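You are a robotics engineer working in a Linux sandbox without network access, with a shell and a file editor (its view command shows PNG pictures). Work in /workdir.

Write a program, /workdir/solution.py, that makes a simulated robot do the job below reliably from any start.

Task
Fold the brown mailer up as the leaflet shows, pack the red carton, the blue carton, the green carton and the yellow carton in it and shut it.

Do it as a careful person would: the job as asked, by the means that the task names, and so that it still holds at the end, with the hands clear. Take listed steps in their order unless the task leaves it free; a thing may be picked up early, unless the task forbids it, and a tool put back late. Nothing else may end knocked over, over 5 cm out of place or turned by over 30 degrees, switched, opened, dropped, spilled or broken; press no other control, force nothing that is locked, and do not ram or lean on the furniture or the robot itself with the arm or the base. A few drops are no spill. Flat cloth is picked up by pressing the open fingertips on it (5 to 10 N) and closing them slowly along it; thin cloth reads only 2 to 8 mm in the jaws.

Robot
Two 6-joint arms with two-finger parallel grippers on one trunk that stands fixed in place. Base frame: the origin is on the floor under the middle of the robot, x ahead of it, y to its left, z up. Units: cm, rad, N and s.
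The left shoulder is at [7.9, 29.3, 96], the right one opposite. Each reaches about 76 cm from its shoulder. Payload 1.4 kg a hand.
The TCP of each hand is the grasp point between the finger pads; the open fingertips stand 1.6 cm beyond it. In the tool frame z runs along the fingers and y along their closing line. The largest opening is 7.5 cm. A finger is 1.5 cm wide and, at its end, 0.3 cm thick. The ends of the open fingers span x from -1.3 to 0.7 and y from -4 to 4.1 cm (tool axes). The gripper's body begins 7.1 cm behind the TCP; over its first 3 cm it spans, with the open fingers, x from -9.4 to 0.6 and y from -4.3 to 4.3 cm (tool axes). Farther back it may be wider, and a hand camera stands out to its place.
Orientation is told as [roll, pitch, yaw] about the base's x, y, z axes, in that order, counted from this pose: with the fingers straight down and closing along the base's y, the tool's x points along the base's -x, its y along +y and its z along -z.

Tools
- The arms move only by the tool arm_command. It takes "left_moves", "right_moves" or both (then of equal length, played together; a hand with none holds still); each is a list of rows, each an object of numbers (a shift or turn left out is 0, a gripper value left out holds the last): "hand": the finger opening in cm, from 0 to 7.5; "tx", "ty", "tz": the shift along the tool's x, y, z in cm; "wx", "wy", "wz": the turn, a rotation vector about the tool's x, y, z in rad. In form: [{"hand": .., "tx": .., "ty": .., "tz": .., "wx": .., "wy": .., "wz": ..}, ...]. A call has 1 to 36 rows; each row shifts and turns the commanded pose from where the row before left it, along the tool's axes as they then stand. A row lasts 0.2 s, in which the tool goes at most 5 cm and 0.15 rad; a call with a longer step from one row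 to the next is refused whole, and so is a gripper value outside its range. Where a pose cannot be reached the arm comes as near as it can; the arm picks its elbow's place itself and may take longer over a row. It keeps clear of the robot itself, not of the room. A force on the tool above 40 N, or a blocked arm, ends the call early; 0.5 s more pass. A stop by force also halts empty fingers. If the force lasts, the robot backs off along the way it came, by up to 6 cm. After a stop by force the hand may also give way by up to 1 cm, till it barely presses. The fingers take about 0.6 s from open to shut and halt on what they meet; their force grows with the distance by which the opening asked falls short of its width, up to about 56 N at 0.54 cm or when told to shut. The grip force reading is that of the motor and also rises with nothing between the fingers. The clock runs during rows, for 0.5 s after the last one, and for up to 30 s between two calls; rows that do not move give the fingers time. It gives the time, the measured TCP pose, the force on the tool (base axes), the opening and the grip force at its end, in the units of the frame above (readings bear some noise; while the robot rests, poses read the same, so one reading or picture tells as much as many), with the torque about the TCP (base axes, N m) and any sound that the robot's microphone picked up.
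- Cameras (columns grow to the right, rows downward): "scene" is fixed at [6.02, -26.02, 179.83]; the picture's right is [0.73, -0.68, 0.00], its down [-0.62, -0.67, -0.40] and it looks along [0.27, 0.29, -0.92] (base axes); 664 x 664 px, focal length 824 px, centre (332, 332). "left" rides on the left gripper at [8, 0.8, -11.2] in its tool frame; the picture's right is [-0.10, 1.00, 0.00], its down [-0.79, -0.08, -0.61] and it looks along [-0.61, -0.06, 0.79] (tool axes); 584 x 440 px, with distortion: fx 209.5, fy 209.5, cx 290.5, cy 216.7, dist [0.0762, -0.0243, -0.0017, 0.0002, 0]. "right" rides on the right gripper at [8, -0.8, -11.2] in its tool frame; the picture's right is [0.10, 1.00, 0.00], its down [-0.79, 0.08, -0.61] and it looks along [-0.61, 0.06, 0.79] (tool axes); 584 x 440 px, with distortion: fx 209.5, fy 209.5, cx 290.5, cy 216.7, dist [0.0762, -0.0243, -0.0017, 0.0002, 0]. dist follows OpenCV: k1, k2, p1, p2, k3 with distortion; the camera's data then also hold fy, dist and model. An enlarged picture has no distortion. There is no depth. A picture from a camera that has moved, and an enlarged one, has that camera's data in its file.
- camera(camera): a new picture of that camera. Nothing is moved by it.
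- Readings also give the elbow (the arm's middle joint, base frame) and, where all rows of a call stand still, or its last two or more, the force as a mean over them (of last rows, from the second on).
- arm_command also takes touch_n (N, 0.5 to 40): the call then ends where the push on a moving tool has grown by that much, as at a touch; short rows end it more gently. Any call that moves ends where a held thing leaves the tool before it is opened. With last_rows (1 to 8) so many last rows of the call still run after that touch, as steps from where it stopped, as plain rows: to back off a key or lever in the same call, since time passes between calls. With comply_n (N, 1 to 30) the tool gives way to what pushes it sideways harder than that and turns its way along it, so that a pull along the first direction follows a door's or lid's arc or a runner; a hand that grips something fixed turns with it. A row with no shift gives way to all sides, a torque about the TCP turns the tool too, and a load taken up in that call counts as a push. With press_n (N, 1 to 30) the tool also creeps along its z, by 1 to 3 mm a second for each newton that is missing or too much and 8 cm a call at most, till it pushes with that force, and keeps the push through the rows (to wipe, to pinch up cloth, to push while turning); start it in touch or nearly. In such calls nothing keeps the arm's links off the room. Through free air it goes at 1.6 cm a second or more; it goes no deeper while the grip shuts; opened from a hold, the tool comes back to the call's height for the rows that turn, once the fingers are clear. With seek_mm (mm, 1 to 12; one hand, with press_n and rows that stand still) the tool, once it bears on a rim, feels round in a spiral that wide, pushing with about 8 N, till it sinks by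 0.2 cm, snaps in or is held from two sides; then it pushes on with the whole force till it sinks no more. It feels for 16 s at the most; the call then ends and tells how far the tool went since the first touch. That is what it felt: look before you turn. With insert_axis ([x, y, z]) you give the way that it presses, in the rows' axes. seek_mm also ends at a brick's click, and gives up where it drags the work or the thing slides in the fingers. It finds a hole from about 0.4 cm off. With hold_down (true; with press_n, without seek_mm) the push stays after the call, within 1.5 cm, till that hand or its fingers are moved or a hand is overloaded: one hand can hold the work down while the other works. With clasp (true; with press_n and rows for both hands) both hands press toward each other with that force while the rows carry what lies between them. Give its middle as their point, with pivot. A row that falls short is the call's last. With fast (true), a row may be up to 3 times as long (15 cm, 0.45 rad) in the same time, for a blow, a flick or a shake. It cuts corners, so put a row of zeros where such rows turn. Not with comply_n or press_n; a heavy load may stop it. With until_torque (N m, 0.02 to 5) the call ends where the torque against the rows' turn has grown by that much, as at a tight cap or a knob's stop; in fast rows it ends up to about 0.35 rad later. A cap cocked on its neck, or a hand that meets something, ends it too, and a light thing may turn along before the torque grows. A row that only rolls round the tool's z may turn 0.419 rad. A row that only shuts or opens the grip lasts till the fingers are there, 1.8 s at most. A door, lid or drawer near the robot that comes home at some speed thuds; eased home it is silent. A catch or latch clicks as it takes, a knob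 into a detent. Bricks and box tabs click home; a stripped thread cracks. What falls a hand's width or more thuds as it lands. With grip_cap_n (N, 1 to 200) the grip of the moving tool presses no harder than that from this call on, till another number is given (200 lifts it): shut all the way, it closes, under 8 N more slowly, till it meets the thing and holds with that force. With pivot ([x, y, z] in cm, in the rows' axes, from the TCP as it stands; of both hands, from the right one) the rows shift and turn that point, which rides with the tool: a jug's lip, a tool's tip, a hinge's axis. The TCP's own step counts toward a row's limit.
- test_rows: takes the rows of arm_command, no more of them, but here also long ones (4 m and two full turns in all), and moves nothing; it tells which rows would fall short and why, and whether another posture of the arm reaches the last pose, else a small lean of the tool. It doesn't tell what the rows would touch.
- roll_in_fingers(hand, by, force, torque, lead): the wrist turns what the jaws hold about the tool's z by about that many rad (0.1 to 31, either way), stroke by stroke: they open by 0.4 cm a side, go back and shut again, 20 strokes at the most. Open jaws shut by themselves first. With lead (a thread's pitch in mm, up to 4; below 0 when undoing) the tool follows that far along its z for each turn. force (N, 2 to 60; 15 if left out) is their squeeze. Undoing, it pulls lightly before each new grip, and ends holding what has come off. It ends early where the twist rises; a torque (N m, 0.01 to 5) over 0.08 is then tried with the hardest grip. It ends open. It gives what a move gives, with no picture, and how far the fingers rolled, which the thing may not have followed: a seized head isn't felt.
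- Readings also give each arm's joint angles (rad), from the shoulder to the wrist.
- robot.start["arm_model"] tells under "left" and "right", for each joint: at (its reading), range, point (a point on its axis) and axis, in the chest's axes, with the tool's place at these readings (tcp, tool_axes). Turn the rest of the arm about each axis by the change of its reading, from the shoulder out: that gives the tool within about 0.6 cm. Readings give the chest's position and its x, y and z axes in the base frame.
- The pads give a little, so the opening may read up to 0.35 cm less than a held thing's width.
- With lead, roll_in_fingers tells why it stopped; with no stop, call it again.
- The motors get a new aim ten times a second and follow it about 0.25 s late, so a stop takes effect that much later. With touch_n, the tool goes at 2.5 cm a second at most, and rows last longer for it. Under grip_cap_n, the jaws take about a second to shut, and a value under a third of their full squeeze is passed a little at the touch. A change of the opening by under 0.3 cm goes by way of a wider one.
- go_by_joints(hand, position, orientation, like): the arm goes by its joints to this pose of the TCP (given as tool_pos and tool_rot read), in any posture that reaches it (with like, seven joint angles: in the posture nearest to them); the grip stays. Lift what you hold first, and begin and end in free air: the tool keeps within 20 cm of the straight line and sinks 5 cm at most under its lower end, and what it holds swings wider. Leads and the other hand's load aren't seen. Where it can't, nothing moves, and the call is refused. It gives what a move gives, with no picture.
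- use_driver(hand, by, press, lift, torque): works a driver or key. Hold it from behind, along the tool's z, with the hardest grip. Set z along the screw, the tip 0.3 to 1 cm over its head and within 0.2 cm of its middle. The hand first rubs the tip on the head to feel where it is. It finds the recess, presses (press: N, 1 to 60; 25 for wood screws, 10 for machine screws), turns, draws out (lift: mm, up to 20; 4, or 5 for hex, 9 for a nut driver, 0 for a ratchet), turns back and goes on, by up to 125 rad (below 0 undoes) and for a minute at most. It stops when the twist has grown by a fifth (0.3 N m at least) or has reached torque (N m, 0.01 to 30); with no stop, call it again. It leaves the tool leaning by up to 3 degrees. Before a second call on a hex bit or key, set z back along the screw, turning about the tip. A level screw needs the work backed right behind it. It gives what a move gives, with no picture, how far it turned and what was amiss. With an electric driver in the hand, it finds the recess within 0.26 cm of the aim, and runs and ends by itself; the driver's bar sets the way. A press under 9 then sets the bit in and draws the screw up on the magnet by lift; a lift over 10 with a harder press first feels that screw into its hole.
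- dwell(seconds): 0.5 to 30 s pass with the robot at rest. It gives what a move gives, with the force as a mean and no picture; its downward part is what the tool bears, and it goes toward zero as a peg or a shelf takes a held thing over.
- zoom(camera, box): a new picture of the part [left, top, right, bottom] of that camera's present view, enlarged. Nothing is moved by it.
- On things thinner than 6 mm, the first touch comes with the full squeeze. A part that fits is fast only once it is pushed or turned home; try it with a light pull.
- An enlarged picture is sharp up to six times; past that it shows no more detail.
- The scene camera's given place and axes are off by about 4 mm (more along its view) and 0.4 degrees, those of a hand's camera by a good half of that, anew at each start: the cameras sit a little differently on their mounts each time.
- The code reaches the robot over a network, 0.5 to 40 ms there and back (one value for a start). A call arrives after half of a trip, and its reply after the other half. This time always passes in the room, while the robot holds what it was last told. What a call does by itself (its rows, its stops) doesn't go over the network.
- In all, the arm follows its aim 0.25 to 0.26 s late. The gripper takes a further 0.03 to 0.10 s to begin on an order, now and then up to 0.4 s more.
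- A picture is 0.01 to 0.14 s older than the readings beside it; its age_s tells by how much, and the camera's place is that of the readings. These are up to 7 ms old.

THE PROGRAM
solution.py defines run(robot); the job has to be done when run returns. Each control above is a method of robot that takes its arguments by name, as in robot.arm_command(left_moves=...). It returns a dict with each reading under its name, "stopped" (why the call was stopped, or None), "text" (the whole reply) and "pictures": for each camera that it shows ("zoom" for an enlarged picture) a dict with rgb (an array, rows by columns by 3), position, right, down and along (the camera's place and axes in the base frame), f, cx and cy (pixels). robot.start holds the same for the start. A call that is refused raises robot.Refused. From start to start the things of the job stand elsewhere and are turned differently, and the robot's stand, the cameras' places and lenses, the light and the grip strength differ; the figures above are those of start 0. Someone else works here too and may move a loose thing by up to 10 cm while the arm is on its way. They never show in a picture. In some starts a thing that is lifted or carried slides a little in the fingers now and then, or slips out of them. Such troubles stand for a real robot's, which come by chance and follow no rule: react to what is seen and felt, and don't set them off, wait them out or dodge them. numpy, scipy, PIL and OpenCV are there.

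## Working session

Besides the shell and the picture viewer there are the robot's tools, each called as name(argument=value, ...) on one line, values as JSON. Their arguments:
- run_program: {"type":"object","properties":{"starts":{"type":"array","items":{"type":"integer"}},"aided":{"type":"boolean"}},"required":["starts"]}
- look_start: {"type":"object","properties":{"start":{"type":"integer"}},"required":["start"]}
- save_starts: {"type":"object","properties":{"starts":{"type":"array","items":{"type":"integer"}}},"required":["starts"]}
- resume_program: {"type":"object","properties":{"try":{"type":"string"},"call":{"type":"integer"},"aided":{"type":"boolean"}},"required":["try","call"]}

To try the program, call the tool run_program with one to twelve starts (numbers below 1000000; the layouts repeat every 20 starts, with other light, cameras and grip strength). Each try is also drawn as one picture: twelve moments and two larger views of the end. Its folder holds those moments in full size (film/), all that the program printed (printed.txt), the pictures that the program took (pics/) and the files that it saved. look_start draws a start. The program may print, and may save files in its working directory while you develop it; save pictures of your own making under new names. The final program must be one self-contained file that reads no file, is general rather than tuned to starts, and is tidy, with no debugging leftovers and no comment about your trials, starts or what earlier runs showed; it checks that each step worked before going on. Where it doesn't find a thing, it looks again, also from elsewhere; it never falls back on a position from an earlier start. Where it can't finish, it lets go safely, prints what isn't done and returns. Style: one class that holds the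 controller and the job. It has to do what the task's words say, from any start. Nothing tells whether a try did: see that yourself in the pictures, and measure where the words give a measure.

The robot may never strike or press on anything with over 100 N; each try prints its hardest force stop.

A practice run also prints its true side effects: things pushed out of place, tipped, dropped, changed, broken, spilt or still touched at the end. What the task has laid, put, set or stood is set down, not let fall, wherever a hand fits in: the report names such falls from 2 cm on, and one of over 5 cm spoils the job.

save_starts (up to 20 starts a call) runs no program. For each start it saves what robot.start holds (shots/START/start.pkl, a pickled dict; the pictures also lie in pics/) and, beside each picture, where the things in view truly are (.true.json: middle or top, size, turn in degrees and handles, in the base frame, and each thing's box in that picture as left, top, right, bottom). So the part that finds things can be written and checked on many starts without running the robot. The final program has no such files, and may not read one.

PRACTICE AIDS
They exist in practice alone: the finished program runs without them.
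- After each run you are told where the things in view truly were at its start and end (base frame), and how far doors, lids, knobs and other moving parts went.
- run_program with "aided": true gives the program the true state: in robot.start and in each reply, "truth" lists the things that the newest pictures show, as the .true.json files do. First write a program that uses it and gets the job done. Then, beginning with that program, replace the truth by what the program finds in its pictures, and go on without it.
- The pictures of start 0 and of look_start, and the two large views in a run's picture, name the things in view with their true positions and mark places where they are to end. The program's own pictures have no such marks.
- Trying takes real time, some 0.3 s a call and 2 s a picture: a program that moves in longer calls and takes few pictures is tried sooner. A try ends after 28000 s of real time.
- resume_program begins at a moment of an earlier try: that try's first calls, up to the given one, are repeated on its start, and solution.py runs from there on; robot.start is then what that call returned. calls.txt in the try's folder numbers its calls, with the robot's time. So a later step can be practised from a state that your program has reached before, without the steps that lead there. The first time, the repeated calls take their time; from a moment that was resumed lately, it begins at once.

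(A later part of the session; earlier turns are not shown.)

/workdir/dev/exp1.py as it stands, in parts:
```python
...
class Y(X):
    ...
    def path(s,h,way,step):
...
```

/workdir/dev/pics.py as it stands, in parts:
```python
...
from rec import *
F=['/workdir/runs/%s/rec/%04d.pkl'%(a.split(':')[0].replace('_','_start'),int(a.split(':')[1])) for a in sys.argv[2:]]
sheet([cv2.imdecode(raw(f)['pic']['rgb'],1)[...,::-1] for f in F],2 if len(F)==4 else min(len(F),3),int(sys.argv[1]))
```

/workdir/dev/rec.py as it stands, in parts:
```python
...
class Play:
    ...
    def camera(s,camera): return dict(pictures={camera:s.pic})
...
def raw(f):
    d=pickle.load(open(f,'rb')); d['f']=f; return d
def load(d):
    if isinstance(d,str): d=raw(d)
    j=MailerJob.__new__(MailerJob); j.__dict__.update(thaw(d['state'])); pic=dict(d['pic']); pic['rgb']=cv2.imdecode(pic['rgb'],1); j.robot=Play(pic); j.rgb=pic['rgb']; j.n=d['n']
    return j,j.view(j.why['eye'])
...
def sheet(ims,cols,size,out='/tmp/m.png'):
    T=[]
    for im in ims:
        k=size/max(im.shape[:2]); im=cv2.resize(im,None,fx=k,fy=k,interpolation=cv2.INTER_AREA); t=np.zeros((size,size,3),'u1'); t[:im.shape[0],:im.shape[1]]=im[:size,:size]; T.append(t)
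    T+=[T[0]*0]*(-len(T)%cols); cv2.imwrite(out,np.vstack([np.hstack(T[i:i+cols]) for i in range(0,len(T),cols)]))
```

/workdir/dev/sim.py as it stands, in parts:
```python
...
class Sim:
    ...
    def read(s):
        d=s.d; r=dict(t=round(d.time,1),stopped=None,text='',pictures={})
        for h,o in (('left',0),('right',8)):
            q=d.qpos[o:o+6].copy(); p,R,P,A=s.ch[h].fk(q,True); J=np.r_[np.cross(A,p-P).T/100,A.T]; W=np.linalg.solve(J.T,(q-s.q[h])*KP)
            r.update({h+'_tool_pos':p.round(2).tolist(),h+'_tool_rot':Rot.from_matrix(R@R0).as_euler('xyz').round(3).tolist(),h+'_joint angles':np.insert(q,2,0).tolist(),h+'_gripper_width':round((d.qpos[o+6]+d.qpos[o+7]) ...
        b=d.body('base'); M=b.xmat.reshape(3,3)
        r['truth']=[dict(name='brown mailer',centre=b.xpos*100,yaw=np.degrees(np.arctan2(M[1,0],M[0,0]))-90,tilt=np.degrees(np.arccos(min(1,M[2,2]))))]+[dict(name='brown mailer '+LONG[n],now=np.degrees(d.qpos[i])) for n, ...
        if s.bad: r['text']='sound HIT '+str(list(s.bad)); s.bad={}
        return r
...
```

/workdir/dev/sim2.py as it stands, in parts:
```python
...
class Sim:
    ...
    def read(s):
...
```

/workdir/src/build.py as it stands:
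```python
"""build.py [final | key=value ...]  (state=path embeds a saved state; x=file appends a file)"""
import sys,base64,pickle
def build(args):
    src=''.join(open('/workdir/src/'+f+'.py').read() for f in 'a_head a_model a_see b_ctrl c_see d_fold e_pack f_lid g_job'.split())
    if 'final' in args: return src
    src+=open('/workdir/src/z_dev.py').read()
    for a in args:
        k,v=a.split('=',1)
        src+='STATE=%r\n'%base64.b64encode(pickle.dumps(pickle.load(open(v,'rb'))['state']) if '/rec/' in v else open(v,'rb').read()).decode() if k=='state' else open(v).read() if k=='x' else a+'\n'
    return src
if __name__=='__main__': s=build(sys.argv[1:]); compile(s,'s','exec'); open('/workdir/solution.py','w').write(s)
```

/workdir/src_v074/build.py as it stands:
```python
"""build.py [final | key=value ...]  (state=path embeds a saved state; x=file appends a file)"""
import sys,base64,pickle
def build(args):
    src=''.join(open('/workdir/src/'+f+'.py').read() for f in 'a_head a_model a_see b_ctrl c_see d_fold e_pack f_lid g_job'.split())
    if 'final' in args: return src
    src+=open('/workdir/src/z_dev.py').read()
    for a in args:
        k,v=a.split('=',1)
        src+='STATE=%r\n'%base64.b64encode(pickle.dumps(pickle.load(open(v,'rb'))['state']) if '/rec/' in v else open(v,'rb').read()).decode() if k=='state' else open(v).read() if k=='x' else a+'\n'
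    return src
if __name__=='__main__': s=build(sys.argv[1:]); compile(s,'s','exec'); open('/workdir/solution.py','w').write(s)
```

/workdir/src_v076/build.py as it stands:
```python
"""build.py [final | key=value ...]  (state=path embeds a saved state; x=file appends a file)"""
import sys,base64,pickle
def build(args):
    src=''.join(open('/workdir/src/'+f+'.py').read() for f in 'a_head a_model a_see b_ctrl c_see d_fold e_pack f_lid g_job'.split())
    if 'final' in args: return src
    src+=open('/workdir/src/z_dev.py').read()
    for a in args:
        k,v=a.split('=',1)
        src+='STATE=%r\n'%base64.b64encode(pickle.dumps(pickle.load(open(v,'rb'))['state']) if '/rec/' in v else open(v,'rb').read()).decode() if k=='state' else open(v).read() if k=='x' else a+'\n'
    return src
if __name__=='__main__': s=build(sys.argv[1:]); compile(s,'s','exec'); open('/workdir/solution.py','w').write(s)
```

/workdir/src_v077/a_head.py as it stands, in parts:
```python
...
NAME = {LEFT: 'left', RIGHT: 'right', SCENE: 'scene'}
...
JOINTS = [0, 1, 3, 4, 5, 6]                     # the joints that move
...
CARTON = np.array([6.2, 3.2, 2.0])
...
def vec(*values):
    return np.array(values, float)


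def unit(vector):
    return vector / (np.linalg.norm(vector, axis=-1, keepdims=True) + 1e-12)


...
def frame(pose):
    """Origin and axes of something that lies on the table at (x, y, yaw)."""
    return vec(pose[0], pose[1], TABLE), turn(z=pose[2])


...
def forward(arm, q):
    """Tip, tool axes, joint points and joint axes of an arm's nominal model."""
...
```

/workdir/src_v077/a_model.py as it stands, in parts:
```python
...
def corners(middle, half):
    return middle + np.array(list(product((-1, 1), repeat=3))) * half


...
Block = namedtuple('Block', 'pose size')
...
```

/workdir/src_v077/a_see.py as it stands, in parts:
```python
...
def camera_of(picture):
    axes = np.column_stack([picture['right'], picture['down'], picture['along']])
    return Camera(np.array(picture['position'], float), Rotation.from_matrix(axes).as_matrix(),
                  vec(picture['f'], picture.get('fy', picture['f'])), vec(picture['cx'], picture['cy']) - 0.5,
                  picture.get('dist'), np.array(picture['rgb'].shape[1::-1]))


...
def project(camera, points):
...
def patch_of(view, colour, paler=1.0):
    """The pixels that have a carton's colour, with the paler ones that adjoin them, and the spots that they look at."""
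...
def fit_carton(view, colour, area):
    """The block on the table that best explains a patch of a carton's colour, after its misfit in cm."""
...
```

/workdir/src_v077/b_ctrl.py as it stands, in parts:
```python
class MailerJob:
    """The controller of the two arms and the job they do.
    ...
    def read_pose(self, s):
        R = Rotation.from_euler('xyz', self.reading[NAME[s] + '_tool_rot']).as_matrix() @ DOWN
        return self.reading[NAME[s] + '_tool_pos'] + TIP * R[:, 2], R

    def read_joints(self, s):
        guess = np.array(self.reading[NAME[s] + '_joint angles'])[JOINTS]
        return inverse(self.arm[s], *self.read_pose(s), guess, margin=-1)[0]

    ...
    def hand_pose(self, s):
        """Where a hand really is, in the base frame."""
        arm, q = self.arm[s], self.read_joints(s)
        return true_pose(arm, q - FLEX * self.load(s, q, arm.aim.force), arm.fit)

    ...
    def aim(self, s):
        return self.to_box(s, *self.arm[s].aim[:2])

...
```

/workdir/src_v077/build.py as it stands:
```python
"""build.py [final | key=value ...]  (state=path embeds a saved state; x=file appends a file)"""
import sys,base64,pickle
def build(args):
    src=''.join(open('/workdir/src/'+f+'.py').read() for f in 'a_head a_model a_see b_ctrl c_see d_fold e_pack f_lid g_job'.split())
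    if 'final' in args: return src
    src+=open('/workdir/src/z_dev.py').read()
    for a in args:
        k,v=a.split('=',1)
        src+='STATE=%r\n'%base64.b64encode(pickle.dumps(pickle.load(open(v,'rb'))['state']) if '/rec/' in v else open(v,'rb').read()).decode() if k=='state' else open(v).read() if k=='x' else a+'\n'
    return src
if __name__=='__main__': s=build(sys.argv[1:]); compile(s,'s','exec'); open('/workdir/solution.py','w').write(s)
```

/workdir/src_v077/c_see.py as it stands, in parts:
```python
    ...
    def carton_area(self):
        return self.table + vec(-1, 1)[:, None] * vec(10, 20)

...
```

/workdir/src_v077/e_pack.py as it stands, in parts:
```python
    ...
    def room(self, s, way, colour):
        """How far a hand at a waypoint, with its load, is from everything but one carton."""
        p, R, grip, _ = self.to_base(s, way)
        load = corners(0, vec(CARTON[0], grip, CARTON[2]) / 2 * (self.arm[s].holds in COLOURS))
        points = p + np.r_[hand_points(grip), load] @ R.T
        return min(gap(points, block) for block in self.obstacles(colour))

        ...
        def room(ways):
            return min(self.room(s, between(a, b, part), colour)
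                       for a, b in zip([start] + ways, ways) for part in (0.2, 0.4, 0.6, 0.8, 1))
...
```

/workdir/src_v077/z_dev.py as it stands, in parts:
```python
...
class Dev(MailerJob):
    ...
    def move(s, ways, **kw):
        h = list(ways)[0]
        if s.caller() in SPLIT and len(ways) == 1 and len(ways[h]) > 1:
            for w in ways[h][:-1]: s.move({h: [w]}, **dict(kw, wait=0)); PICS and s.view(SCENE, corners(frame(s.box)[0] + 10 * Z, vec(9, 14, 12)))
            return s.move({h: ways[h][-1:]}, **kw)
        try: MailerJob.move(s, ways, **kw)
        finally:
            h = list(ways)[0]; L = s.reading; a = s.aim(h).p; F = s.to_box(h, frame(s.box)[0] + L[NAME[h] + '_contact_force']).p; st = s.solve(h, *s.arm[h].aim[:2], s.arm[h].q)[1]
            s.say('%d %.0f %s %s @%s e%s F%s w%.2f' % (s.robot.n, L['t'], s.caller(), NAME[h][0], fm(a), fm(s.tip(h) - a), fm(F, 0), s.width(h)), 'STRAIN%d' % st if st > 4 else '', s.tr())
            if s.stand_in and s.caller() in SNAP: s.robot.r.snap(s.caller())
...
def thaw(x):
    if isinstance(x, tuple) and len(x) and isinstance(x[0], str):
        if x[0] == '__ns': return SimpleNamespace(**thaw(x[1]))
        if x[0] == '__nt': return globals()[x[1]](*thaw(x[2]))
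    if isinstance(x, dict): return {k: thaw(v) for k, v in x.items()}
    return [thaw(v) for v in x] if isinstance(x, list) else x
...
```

View /tmp/m.png

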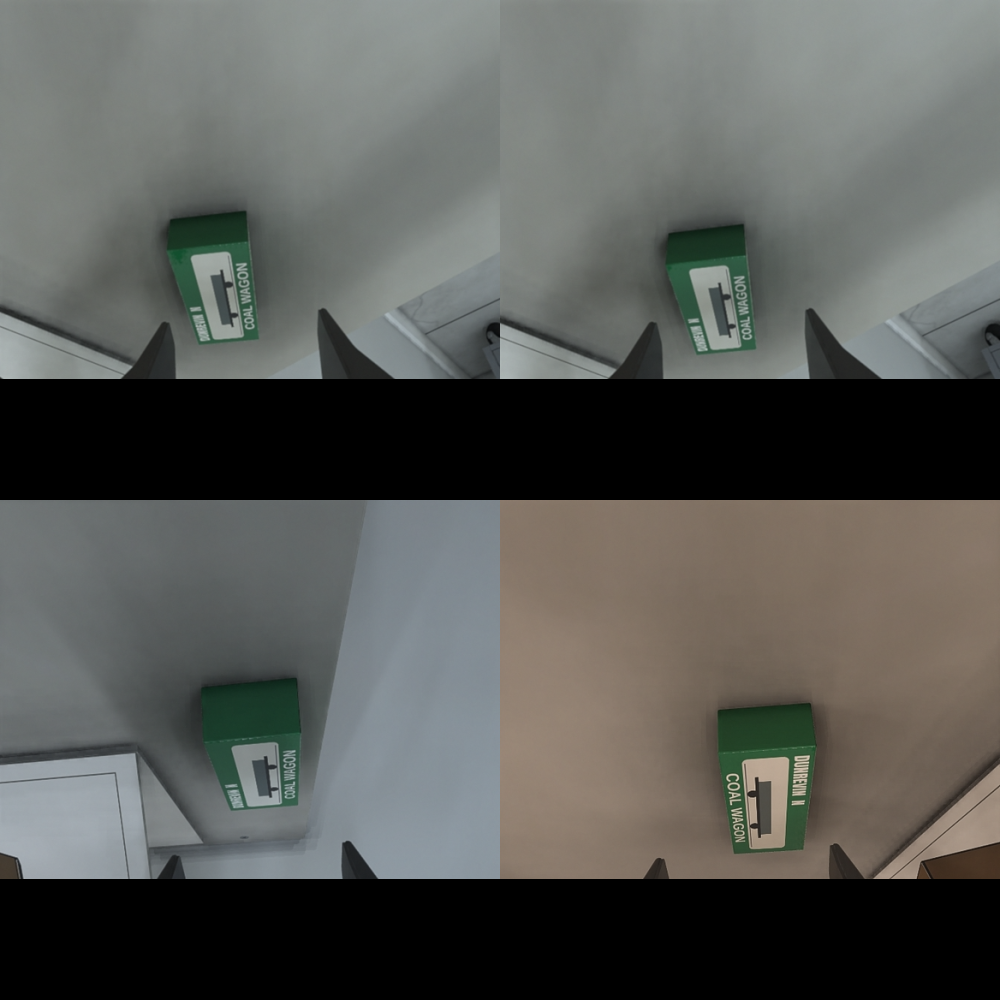

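```bash
cd /workdir/dev && cat rec.py; grep -n -A22 "see left.*green" ../runs/077_start31/log.txt | grep -A18 -B3 "pick l" | tail -24 | cut -c1-150
```

```text
import sys,time,json,glob; sys.path[:0]=['/workdir/dev','/workdir/src']
from build import build
exec(compile(build([]),'sol','exec'))
class Play:
    def __init__(s,pic): s.pic=pic
    def camera(s,camera): return dict(pictures={camera:s.pic})
    def zoom(s,**k): return dict(pictures=dict(zoom=s.pic))
def raw(f):
    d=pickle.load(open(f,'rb')); d['f']=f; return d
def load(d):
    if isinstance(d,str): d=raw(d)
    j=MailerJob.__new__(MailerJob); j.__dict__.update(thaw(d['state'])); pic=dict(d['pic']); pic['rgb']=cv2.imdecode(pic['rgb'],1); j.robot=Play(pic); j.rgb=pic['rgb']; j.n=d['n']
    return j,j.view(j.why['eye'])
def draw(rgb,v,state,col=(0,255,0)):
    P,N,k,sil=contours(v,shape_of(state)); im=rgb[...,::-1].copy(); e=cv2.Canny((v.blocked<999).astype('u1')*255,50,100)>0; im[e]=(255,0,0)
    for p,s in zip(project(v.camera,P),sil): cv2.circle(im,tuple((p*4).astype(int)),6,col if s else (0,0,255),-1,cv2.LINE_AA,2)
    return im
def sheet(ims,cols,size,out='/tmp/m.png'):
    T=[]
    for im in ims:
        k=size/max(im.shape[:2]); im=cv2.resize(im,None,fx=k,fy=k,interpolation=cv2.INTER_AREA); t=np.zeros((size,size,3),'u1'); t[:im.shape[0],:im.shape[1]]=im[:size,:size]; T.append(t)
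    T+=[T[0]*0]*(-len(T)%cols); cv2.imwrite(out,np.vstack([np.hstack(T[i:i+cols]) for i in range(0,len(T),cols)]))
501-  cartons red 2.2,3.6/91 blue 2.3,-3.3/91 green 21.4,18.0/50 yellow 22.2,-13.9/27
502-577 715 approach l @21.4,18.0,5.8 e0.4,-0.5,0.2 F-6,1,-0 w5.78  box 39.8,3.1,0.0/0
503:  see left 0.21 green 2.8,0.9,4.5 
504-579 717 pick l @21.4,18.0,0.8 e0.3,-0.2,0.2 F-9,2,1 w5.78  box 39.8,3.1,0.0/0
505-580 720 pick l @21.4,18.0,0.8 e0.5,-0.1,0.2 F-8,2,0 w3.09  box 39.8,3.1,0.0/0
506-581 721 pick l @21.4,18.0,3.8 e0.2,-0.0,-0.3 F9,-3,-2 w3.09  box 39.8,3.1,0.0/0
507-582 728 bring l @-1.8,3.4,8.2 e-0.1,0.0,-0.0 F-3,2,0 w3.09  box 39.8,3.1,0.0/0
508-583 730 pack l @-1.9,3.4,3.8 e-0.3,0.2,-0.1 F-0,-1,2 w3.09  box 39.8,3.1,0.0/0
509-584 731 pack l @-1.9,3.4,3.8 e0.0,-0.0,-0.1 F-3,2,0 w3.09  box 39.8,3.1,0.0/0
510-585 732 put_down l @-1.8,3.4,1.5 e0.2,-0.1,-0.1 F0,-0,2 w3.09  box 39.8,3.1,0.0/1
511-586 733 put_down l @-1.8,3.4,1.5 e0.3,-0.2,-0.1 F-0,1,1 w3.91  box 39.5,3.1,1.0/1 Lid=-2
512-587 734 withdraw l @-1.8,3.4,1.5 e0.2,-0.0,-0.2 F1,-1,1 w3.91  box 39.5,3.1,1.0/1
513-588 735 withdraw l @-1.9,3.4,4.8 e0.1,0.0,-0.3 F1,1,-2 w3.91  box 39.5,3.1,1.0/0
514-589 739 withdraw l @-0.1,24.0,14.0 e0.2,0.3,-0.2 F-4,-1,-0 w7.51  box 39.5,3.1,1.0/0
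515-  look 590 39.5,3.1,1.2 | err -0.0,-0.0,0.2
516-  see right 0.39 green 0.6,2.2,0.4 
517-  cartons red 2.6,3.6/89 blue 2.5,-3.4/89 green -0.7,4.9/89 yellow 22.1,-14.4/25
518-598 743 approach r @22.1,14.4,5.8 e-0.3,-0.2,0.1 F2,-1,1 w5.84  box 39.5,3.1,1.0/0
519-  see right 0.03 yellow -0.0,-0.2,0.4 
520-600 745 pick r @22.1,14.8,0.8 e-0.1,0.2,0.1 F-8,2,2 w5.84  box 39.5,3.1,1.0/0
521-601 748 pick r @22.1,14.8,0.8 e0.1,0.1,-0.0 F2,-2,-0 w3.10  box 39.5,3.1,1.0/0
522-602 749 pick r @22.1,14.8,3.8 e0.2,0.0,-0.2 F8,-2,-1 w3.10  box 39.5,3.1,1.0/0
523-603 754 bring r @-1.8,3.4,8.2 e-0.3,-0.1,-0.1 F-4,3,1 w3.10  box 39.5,3.1,1.0/0
524-604 755 pack r @-1.9,3.4,3.8 e-0.5,0.2,-0.2 F-0,-1,2 w3.10  box 39.5,3.1,1.0/0
```

```bash
cd /workdir/dev && cat > /tmp/c1.py <<'E'
import sys; sys.path.insert(0,'/workdir/dev')
from rec import *
ims=[]
for f in sys.argv[1:]:
    a,n,col=f.split(':'); d=raw('/workdir/runs/%s/rec/%04d.pkl'%(a.replace('_','_start'),int(n))); j,v=load(d)
    t=d['T']['cartons'][col]; tb=Block(vec(*t['centre'][:2],t['yaw']),CARTON)
    m,b=fit_carton(v,col,j.carton_area()); print(f,round(m,2),b.pose.round(1),tb.pose.round(1),'cam',v.camera.p.round(1),'area',j.carton_area().round(0).tolist(), 'q',j.read_joints(j.why['eye']).round(2))
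    im=j.rgb[...,::-1].copy(); px,sp=patch_of(v,col); print('  spots',sp.min(0).round(1),sp.max(0).round(1))
    for B,c in((b,(0,0,255)),(tb,(255,255,0))):
        for p in project(v.camera,corners(0,B.size/2)@frame(B.pose)[1].T+frame(B.pose)[0]+B.size[2]/2*Z): cv2.circle(im,tuple(p.astype(int)),4,c,-1)
    ims.append(im)
sheet(ims,2,500)
E
python3 /tmp/c1.py 077_31:413:green 077_31:428:green 077_28:525:green 077_30:440:green
```

```text
077_31:413:green 0.08 [63.3 21.6 52.7] [  61.3   21.  -130. ] cam [52.8 12.9 88.4] area [[21.0, -44.0], [80.0, 46.0]] q [0.21 1.09 0.82 0.91 1.88 1.01]
  spots [59.4 17.6] [67.6 25.8]
077_31:428:green 0.19 [64.  21.9 54.4] [  61.3   21.  -130. ] cam [52.9 12.6 88.4] area [[21.0, -44.0], [80.0, 46.0]] q [0.22 1.08 0.83 0.88 1.87 1.  ]
  spots [60.  17.9] [68.1 26.4]
077_28:525:green 0.63 [60.2 36.9 89.6] [  59.4   37.2 -179. ] cam [44.3 37.5 83.3] area [[8.0, -34.0], [73.0, 59.0]] q [-0.17  0.7   1.77 -0.08  1.44 -0.09]
  spots [55.1 35.2] [64.9 38.7]
077_30:440:green 0.18 [ 63.6  16.3 104.6] [ 61.7  17.7 -73. ] cam [58.6 29.8 87.1] area [[18.0, -35.0], [77.0, 54.0]] q [ 0.16  1.11  0.78  0.87  1.13 -1.03]
  spots [60.9 11.4] [66.7 20.8]
```

View /tmp/m.png

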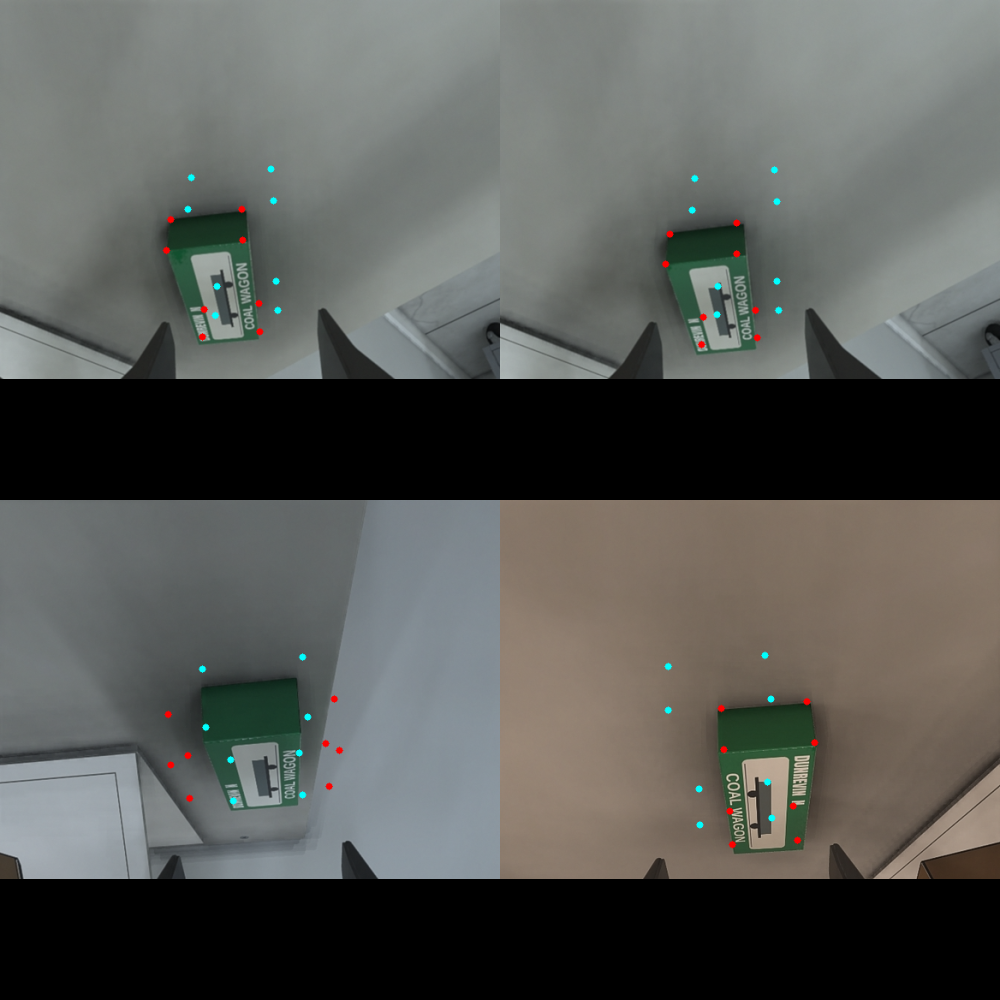

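```bash
cd /workdir && sed -n '/^def forward/,$p' src/a_head.py; sed -n 15,36p src/a_see.py; grep -n -A6 "^POSTURES" src/*.py
```

```text
def forward(arm, q):
    """Tip, tool axes, joint points and joint axes of an arm's nominal model."""
    R, shift, points, axes = np.eye(3), np.zeros(3), [], []
    for point, axis, angle in zip(arm.points, arm.axes, q - arm.home_q):
        step = rotation(axis * angle)
        points.append(R @ point + shift)
        axes.append(R @ axis)
        shift, R = shift + R @ (point - step @ point), R @ step
    return R @ arm.home_p + shift, R @ arm.home_R, np.array(points), np.array(axes)


def inverse(arm, p, R, q, margin=1.0):
    """Joint angles that put the tip at p and the axes as near R as the limits allow.

    Also gives by how many degrees the axes are missed.
    """
    low = arm.limits[:, 0] + margin * vec(0.05, 0.05, 0.75, 0.1, 0.1, 0.1)
    high = arm.limits[:, 1] - margin * vec(0.05, 0.05, 0.05, 0.1, 0.1, 0.1)
    q = np.clip(q, low, high)
    for _ in range(60):
        tip, tool, points, axes = forward(arm, q)
        error = np.r_[p - tip, 2 * rotation_vector(R @ tool.T)]
        jacobian = np.r_[np.cross(axes, tip - points).T, 2 * axes.T]
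        for _ in range(3):
            step = np.linalg.solve(jacobian.T @ jacobian + 0.02 * np.eye(6), jacobian.T @ error)
            stuck = ((q <= low) & (step < 0)) | ((q >= high) & (step > 0))
            if not stuck.any():
                break
            jacobian[:, stuck] = 0
        size = np.abs(step).max()
        q = np.clip(q + step * 0.3 / max(size, 0.3), low, high)
        if size < 5e-4:
            break
    return q, np.degrees(np.linalg.norm(error) / 2)


def joint_error(arm, q, fit):
    """True minus read joint angles: offsets, and bending under the arm's own weight."""
    tip, R, points, axes = forward(arm, q)
    masses = vec(0, 1.47, 0.98, 0.47, 0.4, 0.7)
    centres = np.array([points[0], points[1:3].mean(0), points[2:4].mean(0), points[4], points[5],
                        tip + R @ vec(-4.4, 0, -10.6)])
    levers = np.array([masses[j:] @ (centres[j:] - points[j]) for j in range(6)])
    torque = (np.cross(levers, -0.0981 * Z) * axes).sum(1)
    return np.radians(fit[:6]) + (FLEX + np.radians(fit[6:12])) * torque


def stand_error(fit):
    """Rotation and shift from an arm's nominal base frame to the true one."""
    R, middle = turn(*fit[15:18]), vec(35, 0, TABLE)
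    return R, middle - R @ middle + fit[12:15]


def true_pose(arm, q, fit):
    """Where tip and tool axes really are when the joints read q."""
    p, R = forward(arm, q + joint_error(arm, q, fit))[:2]
    tilt, shift = stand_error(fit)
    return tilt @ p + shift, tilt @ R


def mounted(lens, p, R, fit):
    """The camera of a hand that is at a pose."""
    return lens._replace(p=p + R @ (lens.p + fit[18:21]), R=R @ turn(*fit[21:]) @ lens.R)


def fit_arm(arm, sightings):
    """An arm's calibration, from pairs of joint readings and the place that its camera had."""
    stiffness = np.repeat([0.03, 0.2, 0.1, 0.3], 6)

    def misfit(fit):
        errors = [stiffness * fit]
        for q, seen in sightings:
            p, R = true_pose(arm, q, fit)
            camera = mounted(arm.lens, p, R, fit)
            swing = seen.R @ camera.R.T
            errors += [seen.p + swing @ (p - camera.p) - p, 17 * cv2.Rodrigues(swing)[0][:, 0]]
        return np.concatenate(errors)
    now = misfit(arm.fit)
    slopes = np.column_stack([(misfit(arm.fit + step) - now) / 0.05 for step in 0.05 * np.eye(24)])
    return arm.fit - np.linalg.lstsq(slopes, now, rcond=None)[0]


src/a_head.py:41:POSTURES = [(34, 0, 0, 30), (27, 30, 15, 45), (24, 0, -12, 25), (24, 0, 0, 0), (30, 40, 20, 5), (25, 0, 25, -12),
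src/a_head.py-42-            (32, -45, 5, 0), (24, -90, 0, -8), (26, -90, 35, 10), (30, -130, 15, 20), (24, -90, -10, 20),
src/a_head.py-43-            (30, -90, 0, 60), (26, -80, 20, 42), (26, -40, 0, 35), (33, 0, 10, 45)]
src/a_head.py-44-
src/a_head.py-45-# The mailer.
src/a_head.py-46-CARD = 0.3                                      # thickness
src/a_head.py-47-HALF_U, HALF_V = 5.15, 8.83                     # half the base
```

```bash
cd /workdir/dev && cat > /tmp/c2.py <<'E'
import sys,re; sys.path.insert(0,'/workdir/dev')
from rec import *
R=[]
for f in sorted(glob.glob('/workdir/runs/07[67]_*/log.txt')):
    L=open(f).read().split('\n')
    for a,b in zip(L,L[1:]):
        if ' approach ' in a and re.match(r'  see (left|right)',b) and ',5.8 ' in a:
            n=int(a.split()[0])+1; col=b.split()[3]
            try: d=raw(f[:-7]+'rec/%04d.pkl'%n)
            except Exception: continue
            j=MailerJob.__new__(MailerJob); j.__dict__.update(thaw(d['state'])); s=j.why['eye']; q=j.read_joints(s)
            e=np.array(b.split()[4].split(','),float); p,Rr=j.hand_pose(s); rad=unit((p-vec(7.9,29.3*s,0))[:2]); 
            R.append((np.linalg.norm((p-vec(7.9,29.3*s,0))[:2]),f[14:-8],s,float(b.split()[2]),e[:2]@rad,s*(rad[0]*e[1]-rad[1]*e[0]),q,np.abs(q-np.array(j.reading[NAME[s]+'_joint angles'])[JOINTS]).max()))
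seen=set()
for r in sorted(R,key=lambda r:-r[0])[:60]:
    k=(r[1],round(r[0]/2))
    if k in seen: continue
    seen.add(k); print('%.0f %s %d m%.2f rad %.1f tan %.1f'%r[:6],r[6].round(2),'%.3f'%r[7])
E
python3 /tmp/c2.py | head -40
```

```text
60 076_start16 1 m0.38 rad 0.1 tan -0.2 [ 0.42  1.17  0.79  0.58  1.07 -0.75] 0.001
60 076_start2 1 m0.03 rad -0.1 tan 0.1 [0.41 1.17 0.81 0.57 2.04 0.59] 0.002
60 077_start21 1 m0.04 rad 0.1 tan -0.5 [ 0.13  1.18  0.75  0.67  1.   -0.77] 0.005
58 076_start17 -1 m0.02 rad -0.3 tan 0.5 [0.96 1.13 0.77 0.77 1.88 0.7 ] 0.001
58 077_start30 1 m0.02 rad -0.4 tan -0.1 [0.88 1.09 0.84 0.64 1.86 0.58] 0.003
57 076_start2 -1 m0.02 rad -0.1 tan 0.1 [ 0.09  1.14  0.81  0.71  1.2  -0.57] 0.002
57 077_start37 -1 m0.05 rad -0.4 tan 0.4 [0.96 1.11 0.8  0.77 1.88 0.7 ] 0.001
57 076_start0 1 m0.02 rad -0.1 tan 0.3 [ 0.88  1.1   0.82  0.77  1.17 -0.66] 0.005
57 077_start31 -1 m0.03 rad -0.1 tan 0.2 [ 0.32  1.12  0.82  0.71  1.49 -0.18] 0.003
56 077_start30 -1 m0.02 rad -0.1 tan 0.1 [ 0.3   1.13  0.8   0.77  1.45 -0.23] 0.005
56 077_start23 1 m0.02 rad 0.2 tan -0.1 [ 0.5   1.12  0.81  0.8   1.25 -0.69] 0.008
55 076_start15 -1 m0.02 rad -0.0 tan 0.1 [ 0.3   1.15  0.74  0.92  1.11 -1.07] 0.005
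55 077_start31 1 m0.10 rad 2.5 tan 1.2 [0.22 1.1  0.81 0.89 1.87 1.  ] 0.003
55 077_start35 -1 m0.02 rad -0.2 tan 0.5 [0.4  1.11 0.79 0.85 1.73 0.45] 0.006
54 076_start15 -1 m0.02 rad -0.3 tan 0.4 [0.27 0.98 1.06 0.62 1.73 0.31] 0.001
53 077_start21 -1 m0.02 rad 0.0 tan -0.0 [ 0.24  1.12  0.79  0.99  1.1  -1.06] 0.003
53 077_start21 1 m0.03 rad 0.3 tan -0.3 [0.07 1.11 0.76 1.12 1.81 1.48] 0.002
52 077_start28 1 m0.06 rad 0.5 tan -0.3 [-0.16  0.71  1.76 -0.11  1.45 -0.09] 0.001
52 076_start15 1 m0.02 rad 0.2 tan 0.0 [0.23 0.96 1.12 0.68 1.83 0.53] 0.001
51 076_start2 1 m0.05 rad 0.1 tan 0.0 [ 0.25  1.01  0.98  0.82  1.48 -0.28] 0.003
51 076_start18 1 m0.22 rad 0.2 tan 0.2 [ 0.47  0.8   1.37  0.43  1.47 -0.24] 0.002
51 077_start37 -1 m0.02 rad 0.4 tan 0.5 [0.39 0.8  1.41 0.4  1.54 0.03] 0.001
51 077_start34 1 m0.02 rad 0.0 tan -0.2 [ 0.17  1.12  0.75  1.19  1.29 -1.45] 0.001
51 076_start14 1 m0.01 rad 0.0 tan -0.2 [ 0.17  1.1   0.78  1.17  1.29 -1.44] 0.002
51 076_start19 1 m0.02 rad 0.2 tan -0.1 [ 0.48  1.12  0.74  1.16  1.33 -1.4 ] 0.003
50 076_start7 1 m0.02 rad -0.2 tan 0.2 [ 0.47  1.01  0.97  0.91  1.29 -0.89] 0.001
50 077_start27 1 m0.02 rad -0.0 tan 0.2 [ 0.47  1.    0.99  0.9   1.29 -0.89] 0.001
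50 077_start24 -1 m0.02 rad 0.1 tan 0.1 [ 0.35  0.79  1.41  0.46  1.28 -0.53] 0.002
50 077_start21 -1 m0.14 rad -0.0 tan -0.2 [ 0.36  1.1   0.8   1.17  1.19 -1.41] 0.001
50 077_start35 1 m0.02 rad 0.3 tan 0.2 [0.2  0.97 1.06 0.82 1.65 0.25] 0.003
49 077_start28 -1 m0.02 rad 0.0 tan -0.0 [ 0.34  0.87  1.28  0.66  1.2  -0.7 ] 0.003
49 076_start7 1 m0.03 rad -0.0 tan 0.3 [0.35 0.88 1.23 0.68 1.6  0.11] 0.001
49 076_start12 -1 m0.05 rad 0.1 tan -0.2 [ 0.48  1.02  0.94  1.07  1.32 -1.24] 0.002
49 077_start27 1 m0.04 rad -0.0 tan 0.3 [0.36 0.87 1.24 0.67 1.6  0.13] 0.003
48 076_start19 -1 m0.03 rad -0.1 tan -0.0 [ 0.16  1.12  0.75  1.32  1.2  -1.79] 0.005
48 076_start0 -1 m0.02 rad 0.1 tan 0.0 [ 0.34  0.63  1.89 -0.11  1.28 -0.31] 0.001
```

```bash
cd /workdir/dev && cat > /tmp/c3.py <<'E'
import sys,re; sys.path.insert(0,'/workdir/dev')
from rec import *
for f in sys.argv[1:]:
    a,n=f.split(':'); d=raw('/workdir/runs/%s/rec/%04d.pkl'%(a.replace('_','_start'),int(n))); j,v=load(d); s=j.why['eye']
    print(f,{k:(np.round(x,2).tolist() if not isinstance(x,str) else x) for k,x in d['pic'].items() if k in('age_s','position')}, (j.read_pose(s)[0]+j.read_pose(s)[1]@j.arm[s].lens.p).round(2))
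    print('  ',j.leaflet,j.reading[NAME[s]+'_contact_force'],j.reading[NAME[s]+'_ft_torque'],'room',round(j.room(s,j.aim(s)._replace(grip=5.8),'green'),2), 'wrist',forward(j.arm[s],j.read_joints(s))[2][2:].round(0).tolist())
    print('  ',j.reading['text'][:300].replace('\n',' | '))
E
python3 /tmp/c3.py 077_31:413 077_31:428 077_31:599 077_28:525 077_30:440; sed -n 412,414p ../runs/077_start31/calls.txt | cut -c1-300
```

```text
077_31:413 {'position': [51.82, 11.95, 88.65], 'age_s': 0.02} [51.81 11.92 88.66]
   [70.42  1.8 ] [-6.0, 1.9, 0.6] [-0.06, 0.03, -0.04] room 3.68 wrist [[31.0, 25.0, 108.0], [55.0, 19.0, 106.0], [61.0, 18.0, 100.0], [59.0, 20.0, 96.0]]
   t: 620.1 | left_tool_pos: [61.09, 19.62, 81.99] | left_tool_rot: [-0.128, -0.429, 0.878] | left_contact_force: [-6.0, 1.9, 0.6] | left_ft_torque: [-0.06, 0.03, -0.04] | left_gripper_width: 5.79 | left_finger_force: 0.1 | left_joint angles: [0.215, 1.089, 0.0, 0.817, 0.911, 1.883, 1.012] | left_elbow: [31.08, 24.72,
077_31:428 {'position': [51.89, 11.62, 88.66], 'age_s': 0.04} [51.91 11.61 88.7 ]
   [70.42  1.8 ] [-4.9, 1.0, 0.4] [0.0, -0.01, -0.06] room 3.51 wrist [[31.0, 24.0, 108.0], [55.0, 19.0, 106.0], [61.0, 18.0, 100.0], [59.0, 19.0, 96.0]]
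   t: 628.4 | left_tool_pos: [61.46, 19.06, 82.13] | left_tool_rot: [-0.15, -0.433, 0.867] | left_contact_force: [-4.9, 1.0, 0.4] | left_ft_torque: [0.0, -0.01, -0.06] | left_gripper_width: 5.82 | left_finger_force: 0.0 | left_joint angles: [0.22, 1.086, 0.0, 0.822, 0.887, 1.873, 1.002] | left_elbow: [30.6, 24.41, 108
077_31:599 {'position': [50.81, -17.82, 87.0], 'age_s': 0.02} [ 50.84 -17.83  87.05]
   [70.42  1.8 ] [1.6, 0.6, 1.1] [0.06, 0.09, -0.01] room 3.57 wrist [[30.0, -22.0, 107.0], [54.0, -14.0, 104.0], [61.0, -12.0, 100.0], [59.0, -12.0, 95.0]]
   t: 743.2 | left_tool_pos: [39.69, 27.94, 88.63] | left_tool_rot: [-0.493, -0.103, -0.033] | left_contact_force: [-3.5, 0.0, 0.4] | left_ft_torque: [0.06, -0.02, -0.02] | left_gripper_width: 7.51 | left_finger_force: 0.0 | left_joint angles: [-0.154, 0.454, 0.0, 1.709, 0.977, 1.068, -0.213] | left_elbow: [19.32, 32.
077_28:525 {'position': [44.38, 37.88, 82.98], 'age_s': 0.05} [44.2  37.84 82.99]
   [59.75 11.4 ] [-4.4, -0.2, 1.8] [-0.08, 0.06, 0.01] room 0.88 wrist [[25.0, 33.0, 116.0], [44.0, 37.0, 101.0], [52.0, 38.0, 98.0], [52.0, 37.0, 93.0]]
   t: 795.2 | left_tool_pos: [57.71, 37.13, 80.42] | left_tool_rot: [-0.044, -0.762, 0.044] | left_contact_force: [-4.4, -0.2, 1.8] | left_ft_torque: [-0.08, 0.06, 0.01] | left_gripper_width: 5.81 | left_finger_force: 0.0 | left_joint angles: [-0.171, 0.698, 0.0, 1.768, -0.079, 1.438, -0.093] | left_elbow: [24.73, 33.
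077_30:440 {'position': [58.16, 29.51, 87.66], 'age_s': 0.02} [58.2  29.57 87.58]
   [70.36  6.3 ] [-6.1, 0.0, 0.3] [-0.1, -0.04, 0.02] room 4.33 wrist [[31.0, 26.0, 108.0], [56.0, 22.0, 106.0], [63.0, 21.0, 100.0], [60.0, 20.0, 96.0]]
   t: 653.0 | left_tool_pos: [62.19, 17.47, 82.27] | left_tool_rot: [0.126, -0.553, -1.302] | left_contact_force: [-6.1, 0.0, 0.3] | left_ft_torque: [-0.1, -0.04, 0.02] | left_gripper_width: 5.8 | left_finger_force: 0.1 | left_joint angles: [0.157, 1.114, 0.0, 0.78, 0.874, 1.134, -1.026] | left_elbow: [31.19, 25.8, 10
412 620.1 s arm_command
413 620.1 s zoom
414 620.9 s arm_command
```

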